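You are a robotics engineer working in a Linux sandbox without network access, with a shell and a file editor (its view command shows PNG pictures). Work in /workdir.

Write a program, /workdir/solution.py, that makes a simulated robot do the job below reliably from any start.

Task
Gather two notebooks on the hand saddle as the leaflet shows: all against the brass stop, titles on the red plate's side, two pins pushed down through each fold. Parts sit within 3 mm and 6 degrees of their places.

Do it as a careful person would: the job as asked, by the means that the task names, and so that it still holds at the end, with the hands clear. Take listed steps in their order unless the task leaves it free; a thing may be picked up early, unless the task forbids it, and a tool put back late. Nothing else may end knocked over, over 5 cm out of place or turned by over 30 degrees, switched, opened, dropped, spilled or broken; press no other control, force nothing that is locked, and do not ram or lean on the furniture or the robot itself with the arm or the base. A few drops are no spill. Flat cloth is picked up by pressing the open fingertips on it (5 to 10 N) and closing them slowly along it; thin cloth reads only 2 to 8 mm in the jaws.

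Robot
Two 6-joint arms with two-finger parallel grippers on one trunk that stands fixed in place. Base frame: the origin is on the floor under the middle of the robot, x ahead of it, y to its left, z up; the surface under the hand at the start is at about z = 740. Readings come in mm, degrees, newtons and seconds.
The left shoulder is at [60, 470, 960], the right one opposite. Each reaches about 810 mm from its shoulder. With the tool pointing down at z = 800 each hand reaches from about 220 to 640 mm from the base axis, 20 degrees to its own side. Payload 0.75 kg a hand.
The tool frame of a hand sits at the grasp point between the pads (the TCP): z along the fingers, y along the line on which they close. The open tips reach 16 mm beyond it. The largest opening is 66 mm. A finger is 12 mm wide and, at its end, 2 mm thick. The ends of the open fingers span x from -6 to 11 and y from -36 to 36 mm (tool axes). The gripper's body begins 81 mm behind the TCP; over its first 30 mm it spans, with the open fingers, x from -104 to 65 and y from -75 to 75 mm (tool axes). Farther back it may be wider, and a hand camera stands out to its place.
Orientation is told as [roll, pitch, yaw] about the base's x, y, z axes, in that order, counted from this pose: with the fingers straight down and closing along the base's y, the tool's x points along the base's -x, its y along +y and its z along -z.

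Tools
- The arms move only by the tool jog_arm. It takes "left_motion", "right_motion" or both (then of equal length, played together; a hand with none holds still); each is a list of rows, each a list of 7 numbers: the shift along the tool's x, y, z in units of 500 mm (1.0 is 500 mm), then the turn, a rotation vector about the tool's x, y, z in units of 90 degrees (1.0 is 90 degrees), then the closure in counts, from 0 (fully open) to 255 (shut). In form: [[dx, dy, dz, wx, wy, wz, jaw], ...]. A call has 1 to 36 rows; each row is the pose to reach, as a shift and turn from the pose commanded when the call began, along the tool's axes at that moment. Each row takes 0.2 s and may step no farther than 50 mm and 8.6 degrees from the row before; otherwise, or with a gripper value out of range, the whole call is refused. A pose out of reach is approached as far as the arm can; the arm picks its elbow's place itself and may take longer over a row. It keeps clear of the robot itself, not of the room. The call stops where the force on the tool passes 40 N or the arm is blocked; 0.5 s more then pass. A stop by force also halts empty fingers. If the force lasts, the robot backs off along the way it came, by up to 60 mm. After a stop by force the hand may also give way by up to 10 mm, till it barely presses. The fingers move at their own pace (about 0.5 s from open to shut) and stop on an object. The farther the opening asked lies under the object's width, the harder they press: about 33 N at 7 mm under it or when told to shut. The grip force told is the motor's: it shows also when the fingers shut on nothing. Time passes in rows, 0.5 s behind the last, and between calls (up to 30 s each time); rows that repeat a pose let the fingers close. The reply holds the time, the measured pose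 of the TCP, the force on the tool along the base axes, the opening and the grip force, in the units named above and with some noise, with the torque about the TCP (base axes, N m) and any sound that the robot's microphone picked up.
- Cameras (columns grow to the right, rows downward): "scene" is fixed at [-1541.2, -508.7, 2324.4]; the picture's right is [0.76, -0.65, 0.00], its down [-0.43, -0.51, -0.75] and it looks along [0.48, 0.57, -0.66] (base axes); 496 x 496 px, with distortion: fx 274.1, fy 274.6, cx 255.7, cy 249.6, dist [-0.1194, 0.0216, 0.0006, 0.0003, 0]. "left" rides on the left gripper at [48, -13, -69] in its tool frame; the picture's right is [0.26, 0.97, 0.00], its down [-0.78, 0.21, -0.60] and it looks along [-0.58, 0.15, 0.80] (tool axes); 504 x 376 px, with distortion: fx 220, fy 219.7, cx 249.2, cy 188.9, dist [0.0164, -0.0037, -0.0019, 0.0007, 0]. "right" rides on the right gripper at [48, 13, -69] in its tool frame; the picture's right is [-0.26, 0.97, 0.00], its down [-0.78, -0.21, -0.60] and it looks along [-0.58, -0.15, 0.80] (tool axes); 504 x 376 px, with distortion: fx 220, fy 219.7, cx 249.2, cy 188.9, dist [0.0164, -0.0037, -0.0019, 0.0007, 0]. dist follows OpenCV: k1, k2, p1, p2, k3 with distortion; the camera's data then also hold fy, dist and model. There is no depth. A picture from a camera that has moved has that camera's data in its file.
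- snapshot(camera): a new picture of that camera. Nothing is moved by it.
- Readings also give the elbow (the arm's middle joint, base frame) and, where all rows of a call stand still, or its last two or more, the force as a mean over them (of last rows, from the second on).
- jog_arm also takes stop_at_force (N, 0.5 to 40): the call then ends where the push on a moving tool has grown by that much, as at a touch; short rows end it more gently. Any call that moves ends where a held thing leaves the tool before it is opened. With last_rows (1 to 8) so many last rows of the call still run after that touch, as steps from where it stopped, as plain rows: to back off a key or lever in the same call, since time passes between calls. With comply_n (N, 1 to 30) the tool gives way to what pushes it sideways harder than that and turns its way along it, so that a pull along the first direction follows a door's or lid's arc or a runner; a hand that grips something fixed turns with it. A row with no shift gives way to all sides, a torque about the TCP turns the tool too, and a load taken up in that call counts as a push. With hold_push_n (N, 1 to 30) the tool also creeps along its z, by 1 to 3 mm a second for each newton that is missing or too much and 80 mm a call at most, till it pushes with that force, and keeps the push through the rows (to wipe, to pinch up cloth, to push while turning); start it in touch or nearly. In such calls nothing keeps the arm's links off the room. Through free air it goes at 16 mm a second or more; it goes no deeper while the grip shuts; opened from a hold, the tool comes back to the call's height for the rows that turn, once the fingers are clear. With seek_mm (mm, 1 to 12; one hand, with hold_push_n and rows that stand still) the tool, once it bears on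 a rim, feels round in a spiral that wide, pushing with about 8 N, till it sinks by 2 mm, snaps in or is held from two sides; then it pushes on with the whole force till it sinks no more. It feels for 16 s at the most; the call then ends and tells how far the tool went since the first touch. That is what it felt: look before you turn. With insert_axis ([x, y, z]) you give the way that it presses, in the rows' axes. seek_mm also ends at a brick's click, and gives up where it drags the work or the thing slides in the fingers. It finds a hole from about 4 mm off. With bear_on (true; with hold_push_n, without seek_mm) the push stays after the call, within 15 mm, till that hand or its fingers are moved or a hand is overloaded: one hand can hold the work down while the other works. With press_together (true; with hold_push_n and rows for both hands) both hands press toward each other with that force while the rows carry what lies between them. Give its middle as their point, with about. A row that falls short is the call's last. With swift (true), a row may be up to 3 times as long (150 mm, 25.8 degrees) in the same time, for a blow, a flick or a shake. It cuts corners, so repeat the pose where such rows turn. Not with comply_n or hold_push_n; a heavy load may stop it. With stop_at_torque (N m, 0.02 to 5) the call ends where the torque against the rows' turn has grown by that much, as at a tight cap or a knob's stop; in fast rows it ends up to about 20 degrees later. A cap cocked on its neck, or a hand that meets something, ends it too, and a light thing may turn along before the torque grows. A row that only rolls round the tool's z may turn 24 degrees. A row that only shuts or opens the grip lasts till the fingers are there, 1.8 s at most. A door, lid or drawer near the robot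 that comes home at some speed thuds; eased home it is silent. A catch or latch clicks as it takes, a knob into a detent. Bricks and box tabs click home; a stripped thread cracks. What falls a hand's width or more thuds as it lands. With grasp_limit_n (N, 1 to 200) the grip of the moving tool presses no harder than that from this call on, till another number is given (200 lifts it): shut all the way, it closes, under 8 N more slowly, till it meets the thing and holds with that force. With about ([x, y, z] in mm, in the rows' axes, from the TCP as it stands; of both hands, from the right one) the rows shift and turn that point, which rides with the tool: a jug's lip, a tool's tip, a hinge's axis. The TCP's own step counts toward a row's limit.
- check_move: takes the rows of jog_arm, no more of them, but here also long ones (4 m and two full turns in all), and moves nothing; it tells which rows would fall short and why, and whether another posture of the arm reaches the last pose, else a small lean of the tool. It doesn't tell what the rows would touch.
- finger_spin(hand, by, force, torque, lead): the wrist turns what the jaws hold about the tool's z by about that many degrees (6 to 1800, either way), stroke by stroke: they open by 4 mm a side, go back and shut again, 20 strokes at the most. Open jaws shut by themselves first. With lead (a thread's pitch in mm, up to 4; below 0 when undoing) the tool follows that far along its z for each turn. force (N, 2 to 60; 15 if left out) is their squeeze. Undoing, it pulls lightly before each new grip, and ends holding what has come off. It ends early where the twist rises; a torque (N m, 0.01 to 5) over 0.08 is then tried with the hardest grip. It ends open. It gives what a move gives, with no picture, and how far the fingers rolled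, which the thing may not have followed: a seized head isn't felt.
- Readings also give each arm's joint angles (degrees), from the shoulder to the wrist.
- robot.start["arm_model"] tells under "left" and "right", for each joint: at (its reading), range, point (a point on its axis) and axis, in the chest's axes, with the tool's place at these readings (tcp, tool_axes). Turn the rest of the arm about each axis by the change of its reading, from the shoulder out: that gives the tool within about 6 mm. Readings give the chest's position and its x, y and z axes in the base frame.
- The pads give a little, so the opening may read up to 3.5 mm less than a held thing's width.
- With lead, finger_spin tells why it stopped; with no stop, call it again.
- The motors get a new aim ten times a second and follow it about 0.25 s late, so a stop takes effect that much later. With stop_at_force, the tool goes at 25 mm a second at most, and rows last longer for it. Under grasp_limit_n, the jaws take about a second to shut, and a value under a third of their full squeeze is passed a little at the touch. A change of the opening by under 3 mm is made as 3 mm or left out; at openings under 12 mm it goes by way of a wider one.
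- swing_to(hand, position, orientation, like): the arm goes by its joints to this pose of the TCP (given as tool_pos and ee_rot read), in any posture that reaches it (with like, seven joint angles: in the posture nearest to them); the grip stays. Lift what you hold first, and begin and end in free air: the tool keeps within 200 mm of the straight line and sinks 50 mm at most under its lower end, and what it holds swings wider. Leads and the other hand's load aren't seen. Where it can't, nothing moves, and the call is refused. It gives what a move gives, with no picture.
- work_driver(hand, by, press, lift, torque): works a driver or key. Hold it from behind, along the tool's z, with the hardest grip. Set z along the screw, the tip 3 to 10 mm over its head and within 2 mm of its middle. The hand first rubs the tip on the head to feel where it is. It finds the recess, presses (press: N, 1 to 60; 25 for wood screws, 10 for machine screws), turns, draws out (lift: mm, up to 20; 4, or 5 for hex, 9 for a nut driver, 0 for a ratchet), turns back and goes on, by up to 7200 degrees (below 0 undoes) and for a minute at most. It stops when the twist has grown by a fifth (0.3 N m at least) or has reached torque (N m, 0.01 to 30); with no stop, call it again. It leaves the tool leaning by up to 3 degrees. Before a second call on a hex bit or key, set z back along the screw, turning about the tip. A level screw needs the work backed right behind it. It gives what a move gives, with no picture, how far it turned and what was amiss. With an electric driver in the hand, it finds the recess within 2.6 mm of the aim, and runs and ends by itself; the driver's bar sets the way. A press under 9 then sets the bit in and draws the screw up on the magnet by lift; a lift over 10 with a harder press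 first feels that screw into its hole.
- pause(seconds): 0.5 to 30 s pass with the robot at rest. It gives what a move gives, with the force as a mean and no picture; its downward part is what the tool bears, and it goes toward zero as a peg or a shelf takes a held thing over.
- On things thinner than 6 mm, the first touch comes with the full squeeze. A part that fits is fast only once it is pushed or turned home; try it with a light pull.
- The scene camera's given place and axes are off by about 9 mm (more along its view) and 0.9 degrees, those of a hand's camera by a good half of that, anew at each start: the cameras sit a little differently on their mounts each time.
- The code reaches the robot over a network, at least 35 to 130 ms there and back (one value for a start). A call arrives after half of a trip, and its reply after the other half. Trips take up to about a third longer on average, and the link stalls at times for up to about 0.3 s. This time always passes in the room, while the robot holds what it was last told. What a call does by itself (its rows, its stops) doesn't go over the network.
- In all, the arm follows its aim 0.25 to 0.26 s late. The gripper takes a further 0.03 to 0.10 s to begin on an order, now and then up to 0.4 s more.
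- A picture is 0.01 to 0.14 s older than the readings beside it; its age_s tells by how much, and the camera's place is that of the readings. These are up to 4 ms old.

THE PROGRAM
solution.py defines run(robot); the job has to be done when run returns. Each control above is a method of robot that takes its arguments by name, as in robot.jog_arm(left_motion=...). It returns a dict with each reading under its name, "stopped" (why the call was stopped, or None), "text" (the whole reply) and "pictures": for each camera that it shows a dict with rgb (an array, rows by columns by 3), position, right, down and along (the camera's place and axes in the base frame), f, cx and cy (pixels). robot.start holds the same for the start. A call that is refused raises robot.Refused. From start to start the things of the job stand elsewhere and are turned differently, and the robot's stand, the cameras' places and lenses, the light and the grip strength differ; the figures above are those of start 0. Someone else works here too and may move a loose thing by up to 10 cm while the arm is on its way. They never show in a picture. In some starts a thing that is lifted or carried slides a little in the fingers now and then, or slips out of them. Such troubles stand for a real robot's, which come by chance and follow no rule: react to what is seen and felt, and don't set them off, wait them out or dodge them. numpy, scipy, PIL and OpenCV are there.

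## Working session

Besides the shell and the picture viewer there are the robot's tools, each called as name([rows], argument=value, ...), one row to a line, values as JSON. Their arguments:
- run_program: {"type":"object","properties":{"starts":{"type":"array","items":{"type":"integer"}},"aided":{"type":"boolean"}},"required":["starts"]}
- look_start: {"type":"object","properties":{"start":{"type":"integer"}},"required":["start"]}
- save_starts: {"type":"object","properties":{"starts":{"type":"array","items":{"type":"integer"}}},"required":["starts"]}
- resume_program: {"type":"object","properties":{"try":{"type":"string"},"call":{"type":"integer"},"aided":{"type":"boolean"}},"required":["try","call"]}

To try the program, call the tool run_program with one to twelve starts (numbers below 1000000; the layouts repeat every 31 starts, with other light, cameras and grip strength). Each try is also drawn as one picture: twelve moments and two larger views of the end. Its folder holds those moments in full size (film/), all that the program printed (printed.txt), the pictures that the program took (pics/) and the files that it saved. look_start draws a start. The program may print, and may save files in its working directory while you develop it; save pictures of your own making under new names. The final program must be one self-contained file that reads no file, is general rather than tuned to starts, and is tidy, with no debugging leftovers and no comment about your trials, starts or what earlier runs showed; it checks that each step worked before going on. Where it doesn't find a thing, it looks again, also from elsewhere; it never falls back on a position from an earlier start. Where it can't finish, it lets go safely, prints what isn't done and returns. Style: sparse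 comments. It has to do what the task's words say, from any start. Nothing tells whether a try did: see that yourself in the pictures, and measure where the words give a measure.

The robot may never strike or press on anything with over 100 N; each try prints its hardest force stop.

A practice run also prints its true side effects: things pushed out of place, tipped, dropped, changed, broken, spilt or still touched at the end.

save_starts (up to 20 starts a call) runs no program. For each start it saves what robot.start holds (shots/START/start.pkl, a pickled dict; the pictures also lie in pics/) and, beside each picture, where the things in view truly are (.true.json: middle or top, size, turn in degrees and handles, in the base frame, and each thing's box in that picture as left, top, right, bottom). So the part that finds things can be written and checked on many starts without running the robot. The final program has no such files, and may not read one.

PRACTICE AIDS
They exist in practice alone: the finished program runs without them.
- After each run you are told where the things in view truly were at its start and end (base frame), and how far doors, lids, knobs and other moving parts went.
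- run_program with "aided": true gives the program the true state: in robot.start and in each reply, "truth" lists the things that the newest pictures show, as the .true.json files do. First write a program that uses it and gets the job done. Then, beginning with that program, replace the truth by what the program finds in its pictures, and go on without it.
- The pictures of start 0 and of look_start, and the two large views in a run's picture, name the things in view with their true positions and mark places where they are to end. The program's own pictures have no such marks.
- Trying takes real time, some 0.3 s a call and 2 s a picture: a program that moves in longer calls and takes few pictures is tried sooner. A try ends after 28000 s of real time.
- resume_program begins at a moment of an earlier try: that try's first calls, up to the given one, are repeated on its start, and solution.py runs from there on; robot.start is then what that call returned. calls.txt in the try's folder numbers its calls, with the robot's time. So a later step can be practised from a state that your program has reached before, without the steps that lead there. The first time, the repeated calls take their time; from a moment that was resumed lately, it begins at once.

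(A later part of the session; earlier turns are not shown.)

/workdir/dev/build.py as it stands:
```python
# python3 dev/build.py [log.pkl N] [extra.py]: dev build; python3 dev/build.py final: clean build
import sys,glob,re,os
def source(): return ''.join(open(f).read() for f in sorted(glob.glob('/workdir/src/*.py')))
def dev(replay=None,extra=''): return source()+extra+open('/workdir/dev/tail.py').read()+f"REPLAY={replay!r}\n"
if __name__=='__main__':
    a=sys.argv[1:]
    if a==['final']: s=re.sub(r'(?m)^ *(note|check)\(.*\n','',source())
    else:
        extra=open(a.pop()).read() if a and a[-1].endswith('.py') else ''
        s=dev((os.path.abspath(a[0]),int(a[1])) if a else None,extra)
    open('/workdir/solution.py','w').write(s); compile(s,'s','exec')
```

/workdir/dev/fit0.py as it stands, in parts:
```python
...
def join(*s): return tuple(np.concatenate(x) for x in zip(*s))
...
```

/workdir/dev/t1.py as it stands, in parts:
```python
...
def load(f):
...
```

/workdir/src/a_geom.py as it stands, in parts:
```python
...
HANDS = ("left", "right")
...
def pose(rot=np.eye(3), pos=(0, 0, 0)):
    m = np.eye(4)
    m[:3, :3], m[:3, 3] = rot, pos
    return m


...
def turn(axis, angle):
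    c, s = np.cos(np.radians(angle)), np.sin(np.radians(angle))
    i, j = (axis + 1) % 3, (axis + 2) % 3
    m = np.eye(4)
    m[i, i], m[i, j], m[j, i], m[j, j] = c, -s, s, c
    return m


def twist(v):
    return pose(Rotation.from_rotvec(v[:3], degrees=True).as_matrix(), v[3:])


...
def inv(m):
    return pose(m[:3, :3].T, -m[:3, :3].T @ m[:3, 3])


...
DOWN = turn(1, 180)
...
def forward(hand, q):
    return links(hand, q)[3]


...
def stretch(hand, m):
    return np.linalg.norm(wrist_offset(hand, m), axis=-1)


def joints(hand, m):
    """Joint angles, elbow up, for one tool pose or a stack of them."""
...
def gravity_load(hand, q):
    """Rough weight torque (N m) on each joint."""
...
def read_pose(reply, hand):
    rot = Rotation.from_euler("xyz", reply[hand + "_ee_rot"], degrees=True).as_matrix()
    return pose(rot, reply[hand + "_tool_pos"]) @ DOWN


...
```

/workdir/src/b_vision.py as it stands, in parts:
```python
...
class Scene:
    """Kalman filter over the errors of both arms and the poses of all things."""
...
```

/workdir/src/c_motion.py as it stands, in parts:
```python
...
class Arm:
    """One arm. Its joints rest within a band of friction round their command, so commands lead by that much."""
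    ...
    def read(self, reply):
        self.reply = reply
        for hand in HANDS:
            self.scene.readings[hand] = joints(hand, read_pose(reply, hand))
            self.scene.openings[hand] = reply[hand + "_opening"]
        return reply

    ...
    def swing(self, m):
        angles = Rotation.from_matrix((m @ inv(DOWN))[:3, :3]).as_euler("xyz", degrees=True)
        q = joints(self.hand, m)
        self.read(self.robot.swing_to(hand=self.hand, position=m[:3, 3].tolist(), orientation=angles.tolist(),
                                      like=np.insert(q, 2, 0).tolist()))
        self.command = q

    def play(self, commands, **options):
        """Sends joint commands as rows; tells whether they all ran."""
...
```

View /tmp/a.png

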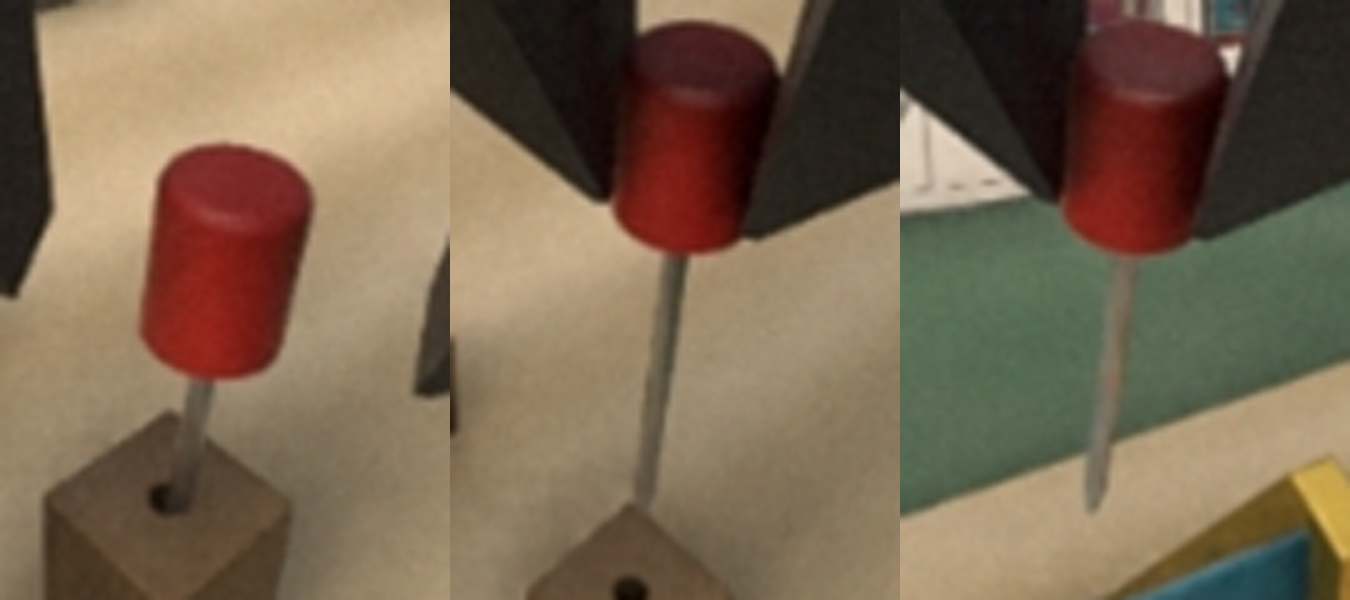

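```bash
cd /workdir && cat > dev/fr.py <<'E'
import sys,pickle; sys.path[:0]=['dev']
exec(open('src/a_geom.py').read()); np.set_printoptions(suppress=True,precision=2,linewidth=200,floatmode='fixed',sign=' ')
def moves(f):
    L=pickle.load(open(f,'rb'))['log']; cmd={}; rd={}; out=[]
    for i,(n,kw,r) in enumerate(L):
        if isinstance(r,str): continue
        if n=='swing_to':
            h=kw['hand']; cmd[h]=pose(Rotation.from_euler('xyz',kw['orientation'],degrees=True).as_matrix(),kw['position'])@DOWN; rd[h]=joints(h,read_pose(r,h))
        if n=='jog_arm':
            h='left' if 'left_motion' in kw else 'right'; rows=np.array(kw[h+'_motion']); P=[cmd[h]]+[cmd[h]@twist(np.r_[x[3:6]*90,x[:3]*500]) for x in rows]
            Q=joints(h,np.array(P)); cmd[h]=P[-1]; q=joints(h,read_pose(r,h)); out.append(dict(i=i+1,h=h,Q=Q,q0=rd[h],q=q,load=gravity_load(h,q),F=r[h+'_wrist_force'],n=len(rows))); rd[h]=q
    return out
if __name__=='__main__':
  for f in sys.argv[1:]:
    M=moves(f)
    for h in HANDS:
      for j in range(6):
        o=[]
        for d in (1,-1):
            R=np.array([(m['load'][j],m['q'][j]-m['Q'][-1,j]) for m in M if m['h']==h and d*(m['q'][j]-m['q0'][j])>.5 and d*(m['Q'][-1,j]-m['Q'][max(-5,-len(m['Q'])),j])>.05 and (np.diff(m['Q'][-8:,j])*d>-1e-6).all()])
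            if len(R)<4: continue
            A=np.c_[np.ones(len(R)),R[:,0]]; x=np.linalg.lstsq(A,R[:,1],rcond=None)[0]; o.append(f"d{d:+} n{len(R)} mean{R[:,1].mean():.2f} load{R[:,0].mean():.1f}±{R[:,0].std():.1f} {x} sd{(R[:,1]-A@x).std():.2f}")
        print(h[0],j,' | '.join(o))
    for m in M:
        if m['n']==2 and m['i']>200: print(m['i'],'dcmd',m['Q'][-1]-m['Q'][0],'dq',m['q']-m['q0'],'lag',m['q']-m['Q'][-1])
E
python3 dev/fr.py runs/013_start0/log.pkl
```

```text
l 0 d+1 n13 mean-0.17 load0.0±0.0 [-0.17  0.00] sd0.11
l 1 d+1 n23 mean0.56 load7.4±1.5 [-0.78  0.18] sd0.32 | d-1 n11 mean1.84 load6.4±2.3 [ 0.34  0.24] sd0.21
l 2 d+1 n31 mean0.06 load3.3±0.3 [-0.28  0.10] sd0.37 | d-1 n16 mean0.37 load3.3±0.2 [ 3.31 -0.89] sd0.73
l 3 d+1 n10 mean-0.07 load0.0±0.0 [-0.07  0.00] sd0.16 | d-1 n18 mean0.08 load0.0±0.0 [ 0.08  0.00] sd0.16
l 4 d+1 n17 mean0.05 load0.1±0.1 [ 0.00  0.99] sd0.28 | d-1 n32 mean0.32 load0.1±0.1 [ 0.35 -0.45] sd0.30
l 5 d+1 n19 mean-0.14 load0.0±0.0 [-0.14  0.00] sd0.18 | d-1 n19 mean0.12 load0.0±0.0 [ 0.12  0.00] sd0.17
r 0 d+1 n15 mean-0.19 load0.0±0.0 [-0.19  0.00] sd0.10
r 1 d+1 n22 mean0.33 load7.5±1.3 [ 0.21  0.02] sd0.19 | d-1 n7 mean1.39 load4.6±2.2 [ 0.28  0.24] sd0.11
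r 2 d+1 n22 mean0.15 load3.3±0.3 [-0.87  0.31] sd0.26 | d-1 n14 mean1.01 load3.4±0.2 [-0.06  0.32] sd0.39
r 3 d+1 n15 mean-0.13 load0.0±0.0 [-0.13  0.00] sd0.12 | d-1 n18 mean0.02 load0.0±0.0 [ 0.02  0.00] sd0.16
r 4 d+1 n12 mean-0.29 load0.0±0.1 [-0.29 -0.08] sd0.23 | d-1 n21 mean0.30 load0.1±0.1 [ 0.36 -1.15] sd0.30
r 5 d+1 n17 mean-0.23 load0.0±0.0 [-0.23  0.00] sd0.18 | d-1 n15 mean0.03 load0.0±0.0 [ 0.03  0.00] sd0.14
210 dcmd [ 0.00  0.00  0.07 -0.00  1.03  0.00] dq [ 0.01  0.05  0.23 -0.31  0.92 -0.09] lag [-0.11  0.38  0.33 -0.00 -0.02 -0.06]
211 dcmd [ 0.25 -0.00 -0.77  0.11 -0.52  0.00] dq [ 0.21  0.05 -0.49  0.18 -0.04  0.16] lag [-0.15  0.43  0.60  0.06  0.46  0.10]
212 dcmd [-0.42  0.00 -0.12  0.00 -0.08 -0.00] dq [-0.09 -0.01 -0.10 -0.06 -0.10 -0.13] lag [ 0.18  0.42  0.63  0.01  0.45 -0.02]
223 dcmd [-0.05 -0.11 -1.05 -0.00  1.72  0.49] dq [-0.02  0.29 -1.48 -0.05  1.80  0.26] lag [ 0.19  1.24 -0.37 -0.15  0.35 -0.21]
224 dcmd [ 0.00  0.04  0.35 -0.00  0.16 -0.00] dq [ 0.00 -0.11  0.74 -0.04 -0.02  0.30] lag [ 0.20  1.09  0.02 -0.19  0.16  0.10]
225 dcmd [-0.00 -0.02 -0.17  0.00 -0.73  0.64] dq [-0.02  0.09 -0.24  0.13 -0.35  0.28] lag [ 0.18  1.20 -0.06 -0.06  0.54 -0.27]
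226 dcmd [ 0.00 -0.00  0.00 -0.00  0.60 -0.56] dq [-0.00  0.09 -0.13  0.01  0.44 -0.00] lag [ 0.18  1.29 -0.19 -0.05  0.39  0.29]
229 dcmd [ 0.00  0.00  0.04 -0.65  0.82 -0.12] dq [-0.01 -0.24 -0.13 -0.36  0.98 -0.12] lag [ 0.17  1.04 -0.36  0.24  0.55  0.29]
230 dcmd [ 0.60  0.02  0.24  0.36 -1.16 -0.09] dq [ 0.44  0.23  0.16 -0.04 -0.79 -0.34] lag [ 0.00  1.25 -0.44 -0.16  0.92  0.03]
231 dcmd [-0.35 -0.06 -0.55  0.00 -0.12  0.00] dq [-0.00 -0.11 -0.57 -0.00 -0.21 -0.10] lag [ 0.35  1.19 -0.47 -0.17  0.83 -0.07]
232 dcmd [-0.27  0.05  0.47 -0.00  0.64  0.34] dq [-0.47 -0.10  1.26  0.14 -0.26  0.43] lag [ 0.15  1.03  0.32 -0.03 -0.08  0.03]
235 dcmd [ 0.58 -0.17 -1.34  0.00  0.51 -0.20] dq [ 0.35  0.39 -0.98  0.04  0.79 -0.16] lag [-0.09  1.59  0.69  0.01  0.20  0.07]
236 dcmd [-0.37 -0.01 -0.09 -0.50 -0.97  0.01] dq [-0.01 -0.10 -0.46 -0.52 -0.93 -0.11] lag [ 0.27  1.50  0.31 -0.01  0.24 -0.05]
237 dcmd [ 0.00  0.15  1.25 -0.00  0.79 -0.00] dq [-0.07 -0.26  2.16  0.07  0.11 -0.06] lag [ 0.20  1.08  1.22  0.06 -0.44 -0.11]
238 dcmd [-0.00 -2.03 -0.44  0.23 -1.49 -0.00] dq [-0.02  0.23 -3.61  0.13  0.47 -0.05] lag [ 0.18  3.35 -1.94 -0.04  1.52 -0.15]
242 dcmd [-0.00 -3.09 -1.65  0.01 -1.78  0.00] dq [-0.03 -2.12 -0.64  0.07 -2.24 -0.02] lag [ 0.19  1.97  0.66 -0.04 -0.01  0.01]
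243 dcmd [ 0.00  0.22  1.84 -0.00 -0.94 -0.00] dq [-0.01 -0.19  1.63  0.02 -0.94  0.01] lag [ 0.18  1.56  0.45 -0.03 -0.01  0.03]
244 dcmd [ 0.00  0.00  0.00 -0.00  0.25  0.00] dq [-0.00 -0.24  0.57  0.00 -0.23  0.00] lag [ 0.18  1.32  1.02 -0.02 -0.49  0.03]
```

```bash
cd /workdir && cat > /tmp/t.py <<'E'
import sys; sys.path[:0]=['dev']
from fr import *
f='runs/013_start0/log.pkl'; L=pickle.load(open(f,'rb'))['log']
for m in moves(f):
    if m['h']=='left' and 214<m['i']<250:
        r=L[m['i']-1][2]; qa=np.delete(r['left_joint angles'],2)
        print(m['i'],m['n'],'cmd',m['Q'][-1,1:5:1][[0,1,3]],'rep',qa[[1,2,4]],'mine-rep',(m['q']-qa),'str',round(stretch('left',forward('left',m['Q'][-1])),1),m['F'],round(r['time'],1))
print(L[237][2]['text'][:600])
E
python3 /tmp/t.py
```

```text
216 17 cmd [ 49.65  26.10  87.44] rep [ 50.00  26.60  87.30] mine-rep [-0.02 -0.08  0.10  0.02 -0.08 -0.03] str 600.8 [0.1, 0.4, 2.8] 376.6
220 10 cmd [ 52.35  25.55  88.53] rep [ 53.20  25.60  88.80] mine-rep [ 0.01 -0.01  0.02  0.06 -0.00  0.10] str 601.1 [-9.2, 8.9, -2.7] 385.1
223 2 cmd [ 52.24  24.51  90.25] rep [ 53.50  24.10  90.70] mine-rep [-0.01 -0.02  0.04  0.02 -0.11  0.06] str 601.8 [-4.2, 5.1, -1.1] 386.8
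224 2 cmd [ 52.28  24.86  90.41] rep [ 53.50  24.60  90.80] mine-rep [-0.00 -0.13  0.28  0.07 -0.23  0.06] str 601.6 [-6.9, 5.9, -1.0] 387.8
225 2 cmd [ 52.26  24.69  89.68] rep [ 53.50  24.60  90.30] mine-rep [-0.02 -0.04  0.03 -0.00 -0.08  0.04] str 601.7 [-7.7, 6.5, -2.7] 388.8
226 2 cmd [ 52.26  24.69  90.28] rep [ 53.50  24.60  90.70] mine-rep [-0.02  0.05 -0.10  0.01 -0.04  0.03] str 601.7 [-7.1, 6.0, -2.9] 389.9
229 2 cmd [ 52.26  24.73  91.09] rep [ 53.60  23.80  92.00] mine-rep [-0.03 -0.30  0.57  0.05 -0.35  0.11] str 601.7 [-6.4, 5.6, -1.8] 391.3
230 2 cmd [ 52.28  24.97  89.93] rep [ 53.60  24.40  90.90] mine-rep [ 0.01 -0.07  0.13  0.01 -0.04  0.07] str 601.5 [-2.7, 4.1, -0.8] 392.3
231 2 cmd [ 52.23  24.42  89.82] rep [ 53.70  23.40  91.00] mine-rep [ 0.01 -0.28  0.56  0.01 -0.35  0.07] str 601.8 [-7.5, 6.4, -2.3] 393.4
232 2 cmd [ 52.28  24.89  90.46] rep [ 53.50  24.80  90.70] mine-rep [ 0.04 -0.18  0.42 -0.05 -0.32  0.10] str 601.6 [2.8, -3.6, 1.2] 394.4
235 2 cmd [ 52.12  23.55  90.97] rep [ 53.60  24.50  91.00] mine-rep [-0.02  0.10 -0.26 -0.02  0.17  0.04] str 602.4 [0.6, -1.0, -2.1] 395.9
236 2 cmd [ 52.11  23.47  90.00] rep [ 53.60  23.80  90.30] mine-rep [ 0.07  0.01 -0.02 -0.04 -0.06  0.13] str 602.4 [-1.1, 0.0, -0.8] 397.0
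237 2 cmd [ 52.26  24.71  90.79] rep [ 53.40  25.80  90.50] mine-rep [ 0.00 -0.06  0.13  0.03 -0.15 -0.03] str 601.7 [7.4, -7.3, 2.1] 398.0
238 2 cmd [ 50.23  24.27  89.30] rep [ 53.60  22.30  90.80] mine-rep [-0.02 -0.02  0.03  0.06  0.02  0.02] str 601.9 [0.4, -0.7, -2.3] 399.0
241 3 cmd [ 54.34  24.93  92.46] rep [ 55.60  24.20  93.20] mine-rep [-0.04 -0.27  0.39 -0.01 -0.30  0.00] str 601.5 [-9.4, 7.6, -2.4] 400.7
242 2 cmd [ 51.25  23.28  90.67] rep [ 53.20  24.00  90.70] mine-rep [ 0.03  0.01 -0.06  0.06 -0.04 -0.02] str 602.5 [-1.2, 0.9, -2.7] 401.7
243 2 cmd [ 51.47  25.12  89.74] rep [ 52.80  26.00  89.50] mine-rep [ 0.02  0.22 -0.43  0.07  0.23  0.10] str 601.4 [8.8, -7.2, 1.0] 402.7
244 2 cmd [ 51.47  25.12  89.99] rep [ 52.80  26.10  89.50] mine-rep [ 0.02 -0.02  0.04  0.07 -0.00  0.10] str 601.4 [7.4, -6.9, 1.4] 403.8
245 11 cmd [ 53.51  24.88  88.09] rep [ 55.10  23.40  89.40] mine-rep [ 0.04 -0.08  0.19 -0.05 -0.20  0.01] str 601.6 [-9.8, 7.3, -1.9] 406.6
247 12 cmd [ 54.39  24.64  88.14] rep [ 55.10  24.80  88.20] mine-rep [ 0.03 -0.02  0.10 -0.04 -0.06  0.02] str 601.7 [3.1, -2.8, 2.5] 409.9
249 11 cmd [ 55.28  24.75  88.48] rep [ 56.10  25.50  88.40] mine-rep [-0.02  0.04 -0.01  0.03 -0.01 -0.03] str 601.6 [5.7, -4.8, 2.3] 412.9
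time: 399.0
left_tool_pos: [509.2, 52.0, 968.9]
left_ee_rot: [0.7, -13.3, -41.8]
left_wrist_force: [0.4, -0.7, -2.3]
left_wrist_torque: [-0.05, -0.22, 0.02]
left_opening: 11.5
left_finger_force: 33.2
left_joint angles: [43.3, 53.6, 0.0, 22.3, -1.1, 90.8, 1.4]
left_elbow: [260.9, 280.0, 1090.1]
right_tool_pos: [504.4, -69.4, 984.1]
right_ee_rot: [-40.0, -24.6, 134.8]
right_wrist_force: [-3.3, -1.3, 0.5]
right_wrist_torque: [-0.01, -0.09, -0.05]
right_opening: 66.0
right_finger_force: 0.0
right_joint angles: [33.7, 26.8, 0.0, 78.2, 39.7, 43.1, -113.9]
right_elbow: [216.9, -366.1, 1201.1]
left jo
```

```bash
cd /workdir && cat > /tmp/x.py <<'E'

def run(robot):
    sc=Scene(); a=Arm(robot,sc,'left')
    for q in ([43,40,45,0,80,0],[43,50,27,0,85,0]):
        q=np.array(q,float); a.swing(forward('left',q)); print('stretch',round(stretch('left',forward('left',q))))
        def rep(): return np.delete(a.reply['left_joint angles'],2)
        for j,steps in ((4,[0,0,.5,.5,.5,-.5,-.5,-.5]),(1,[.3]*5+[-.4]*7+[.4]*7),(2,[.15]*6+[-.15]*8),(0,[.1]*6+[-.1]*8),(3,[.15]*5+[-.15]*7)):
            o=[]
            for d in steps:
                c=a.command.copy(); c[j]+=d; a.play([c,c]); o.append(rep()-c)
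            o=np.array(o); print('joint',j)
            for k in sorted({1,2,4,j}): print('  ',k,' '.join(f"{v*10:3.0f}" for v in o[:,k]))
E
python3 dev/build.py /tmp/x.py
```

```text
(no output)
```

run_program(starts=[0], aided=true)

```text
start 0: the program ran to its end; ended at 141 s after 136 calls; force stops 0; side effects: none; picture: runs/014_start0/film.png
truly, at the start (base frame, mm): gathering saddle middle [511.0, 14.0, 824.0], turned -89.0 degrees; white folded section middle [342.0, 332.0, 795.0], turned -89.0 degrees; white folded section middle [601.0, -355.0, 795.0], turned -39.0 degrees; yellow folded section middle [341.0, -108.0, 795.0], turned 42.0 degrees; yellow folded section middle [594.0, 333.0, 795.0], turned 75.0 degrees; blue folded section middle [447.0, 303.0, 795.0], turned -89.0 degrees; blue folded section middle [350.0, -308.0, 795.0], turned -89.0 degrees; teal folded cover middle [344.0, 162.0, 795.0], turned -89.0 degrees; purple folded cover middle [455.0, -277.0, 795.0], turned -89.0 degrees; red register pin middle [324.0, 35.0, 782.0], turned -89.0 degrees; red register pin middle [325.0, -15.0, 782.0], turned -89.0 degrees; red register pin middle [379.0, 36.0, 782.0], turned -89.0 degrees; red register pin middle [380.0, -14.0, 782.0], turned -89.0 degrees; gathering board middle [451.0, 13.0, 757.0], turned -89.0 degrees
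truly, at the end (base frame, mm): gathering saddle middle [511.0, 14.0, 824.0], turned -89.0 degrees; white folded section middle [342.0, 332.0, 795.0], turned -89.0 degrees; white folded section middle [601.0, -355.0, 795.0], turned -39.0 degrees; yellow folded section middle [341.0, -108.0, 795.0], turned 42.0 degrees; yellow folded section middle [594.0, 333.0, 795.0], turned 75.0 degrees; blue folded section middle [447.0, 303.0, 795.0], turned -89.0 degrees; blue folded section middle [350.0, -308.0, 795.0], turned -89.0 degrees; teal folded cover middle [344.0, 162.0, 795.0], turned -89.0 degrees; purple folded cover middle [455.0, -277.0, 795.0], turned -89.0 degrees; red register pin middle [324.0, 35.0, 782.0], turned -89.0 degrees; red register pin middle [325.0, -15.0, 782.0], turned -89.0 degrees; red register pin middle [379.0, 36.0, 782.0], turned -89.0 degrees; red register pin middle [380.0, -14.0, 782.0], turned -89.0 degrees; gathering board middle [451.0, 13.0, 757.0], turned -89.0 degrees; gathering leaflet middle [819.0, -4.0, 873.0], turned -98.0 degrees
stretch 580
joint 4
   1   7   7   8   7   8   8   8   8
   2   2   2   7   6   4   4   3   3
   4   3   3  -1  -3   0   5   6   7
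joint 1
   1   5   5   2   1   3   8  12  16  19  23  24  24  20  16  12   8   4   2   1
   2   3   6   6   8   8   1   1   1   2  -6  -0  -0   5   5   5   1   5   5   9
   4   1   1  -1  -2  -2   5   5   5   3  10   3   3  -1  -1   0   3  -2  -1  -4
joint 2
   1   3   5   5   5   6   6   6   7   7   8   9   9   9   9
   2   7   6   4   6   5   4   5   4   5   1   1   3   3   2
   4  -4  -1  -1  -3   1   1   1   1   1   4   3   3   3   5
joint 0
   0  -1  -2  -1  -2  -2  -2  -1  -0   1   2   2   2   2   2
   1   9   9   9   9  10  10  10  10  10  10  10  10  10  10
   2   1   1   1   1   1   1   1   1   1   1   2   2   2   2
   4   5   5   5   3   3   3   3   3   3   3   2   2   2   2
joint 3
   1  10  10  10  10  10  10  10  10  10  10  10  10
   2   3   3   3   3   7   7   7   7   6   6   6   6
   3  -1  -2  -4  -2  -2   1   2  -0   1   3   4  -0
   4   1   1   1   0  -2  -2  -2  -2  -2  -2  -2  -1
stretch 600
joint 4
   1   5   5   6  14  13  14  13  13
   2   6   6   6 -11   3 -10   6  11
   4   1   1  -0  11   2  11  -0  -4
joint 1
   1  11   6   9   7   9  14  17  21  25  29  29  22  17  14  10   6   3   1   4
   2  -2  12  -1   8  -1  -7  11  -3  -2 -12  -6   4  13   2   0   7   7  11   6
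   4   5  -4   4  -1   5   8  -3   5   6  12   8   1  -5   3   4  -0  -1  -3  -0
joint 2
   1   9   9   9   9  10   9   9  12  14  13  14  14  14  15
   2  -2   7   6  -1  -3   6   8  -6 -10  -2  -3  -9  -7  -7
   4   6  -1  -1   5   5  -1  -1   7  10   4   6  10   9  10
joint 0
   0  -1  -2  -1  -1  -1  -2  -1  -0   1   2   2   2   3   3
   1  15  15  14  14  14  14  13  13  13  13  13  13  12  12
   2  -8  -9  -1   5   4   4  12  12   3   3   3   7   7   8
   4  10  10   5  -0   1   1  -3  -3   3   3   3  -0  -1  -1
joint 3
   1  12  12  12  12  12  12  11  11  11  11  11  11
   2   8   8   8   8   9   9   9   9  10  10  10  10
   3  -3  -1  -3  -4  -3  -1   0   2   3   1   2   4
   4  -1  -2  -2  -2  -2  -2  -2  -3  -3  -3  -3  -3
[136] cpu 0
```

```bash
cd /workdir && cat > /tmp/t.py <<'E'
import sys; sys.path[:0]=['dev']
from fr import *
f='runs/014_start0/log.pkl'; L=pickle.load(open(f,'rb'))['log']; M=moves(f)
for name,ms in (('580',M[:67]),('600',M[67:])):
  for dp in (0,.5,1,2):
    o=[]
    for dr in (0,.1,.5,1):
        R=[]
        for m in ms:
            T=forward('left',m['Q'][-1]); e=Rotation.from_matrix((T@inv(DOWN))[:3,:3]).as_euler('xyz',degrees=True)
            p=np.round(T[:3,3]/dp)*dp if dp else T[:3,3]; e=np.round(e/dr)*dr if dr else e
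            R.append(np.delete(L[m['i']-1][2]['left_joint angles'],2)-joints('left',pose(Rotation.from_euler('xyz',e,degrees=True).as_matrix(),p)@DOWN))
        o.append(np.std(R,0)[[2,4]])
    print(name,dp,*o)
E
python3 /tmp/t.py
```

```text
580 0 [ 0.26  0.29] [ 0.26  0.28] [ 0.40  0.38] [ 0.66  0.62]
580 0.5 [ 0.28  0.29] [ 0.28  0.29] [ 0.42  0.39] [ 0.68  0.63]
580 1 [ 0.33  0.29] [ 0.33  0.29] [ 0.47  0.41] [ 0.71  0.63]
580 2 [ 0.46  0.37] [ 0.46  0.37] [ 0.53  0.42] [ 0.71  0.62]
600 0 [ 0.69  0.46] [ 0.69  0.46] [ 0.77  0.54] [ 1.38  0.96]
600 0.5 [ 0.70  0.46] [ 0.70  0.46] [ 0.77  0.53] [ 1.36  0.94]
600 1 [ 0.66  0.44] [ 0.68  0.45] [ 0.79  0.55] [ 1.35  0.95]
600 2 [ 1.05  0.59] [ 1.05  0.59] [ 1.03  0.62] [ 1.59  1.04]
```

```bash
cd /workdir && cat > /tmp/t.py <<'E'
import sys; sys.path[:0]=['dev']
from fr import *
f='runs/014_start0/log.pkl'; L=pickle.load(open(f,'rb'))['log']; M=moves(f)
for ms in (M[:41],M[67:108]):
    R=[]
    for m in ms:
        T=turn(2,43)@forward('left',m['Q'][-1]); A=turn(2,43)@forward('left',m['q'])
        R.append(np.r_[A[:3,3]-T[:3,3],Rotation.from_matrix(A[:3,:3]@T[:3,:3].T).as_rotvec(degrees=True)[1],stretch('left',forward('left',m['q']))-stretch('left',forward('left',m['Q'][-1]))])
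    R=np.array(R)
    for k,n in ((0,'rad'),(2,'z  '),(3,'pit'),(4,'str')): print(n,*[f"{v*(1 if k==2 else 10):3.0f}" for v in R[:,k]],sep='')
E
python3 /tmp/t.py
```

```text
rad-16-16-14 -3 -9-25-28-31 -9-20-15-17-16-19-18-16 -9 -7  2  2  1 -4 -9-11 -6-11-13-10-13 -9 -8-20-15-19-15-18-16-10-15-19-21
z   -9 -9-12-11-10-11-10-11 -8 -8 -6 -5 -8 -9-13-17-21-21-25-25-23-19-15 -9 -7 -5 -6 -7 -9 -8 -9 -9 -8 -9 -9-10 -9-10-11-12-11
pit 13 13 13 10 12 16 17 18  9 11  7  6  8 13 18 21 23 27 26 27 23 19 16 12  7  5  5  6  9  8  8 11 10 11 11 12 13 12 14 15 16
str -4 -4-10 -9 -5 -7 -6 -5 -5-11-10-14-13 -4 -1 -4 -5  9 -0 -0 -6 -9 -8 -2 -6-11-17-12-11 -6 -9 -9 -7 -9 -7 -9 -2 -0 -3 -5 -2
rad-15-15 -9 -7 -9 -9 -8 -7-10-15-11-14-13 -8-14 -6-10 -4 -5 -1 -7-10 -6-11-12-13-11-12-15-10-12 -8-11-15 -8-10 -9-10-12-15-17
z  -10-10-10 -9-16-10-17-20-11-14-10-13-10-12-25-22-26-26-29-27-26-17-12-10 -7 -8 -8 -9-14-13-10 -9-13-14-10-10-14-13-11-12-13
pit 12 12 12 13 17 15 18 19 14 15 12 14 12 15 24 23 29 29 32 27 25 19 13 12  8  8  9 12 14 13 12 11 13 15 12 14 15 16 15 15 17
str -6 -6 -2  6 -4  8 -5 -8  1-10 -1 -6 -2  5-10  2  2  7  4 -2-13 -4 -1 -5 -6-10 -6 -0 -9 -7 -1  0 -7 -8  3  5  0  1  6  2  1
```

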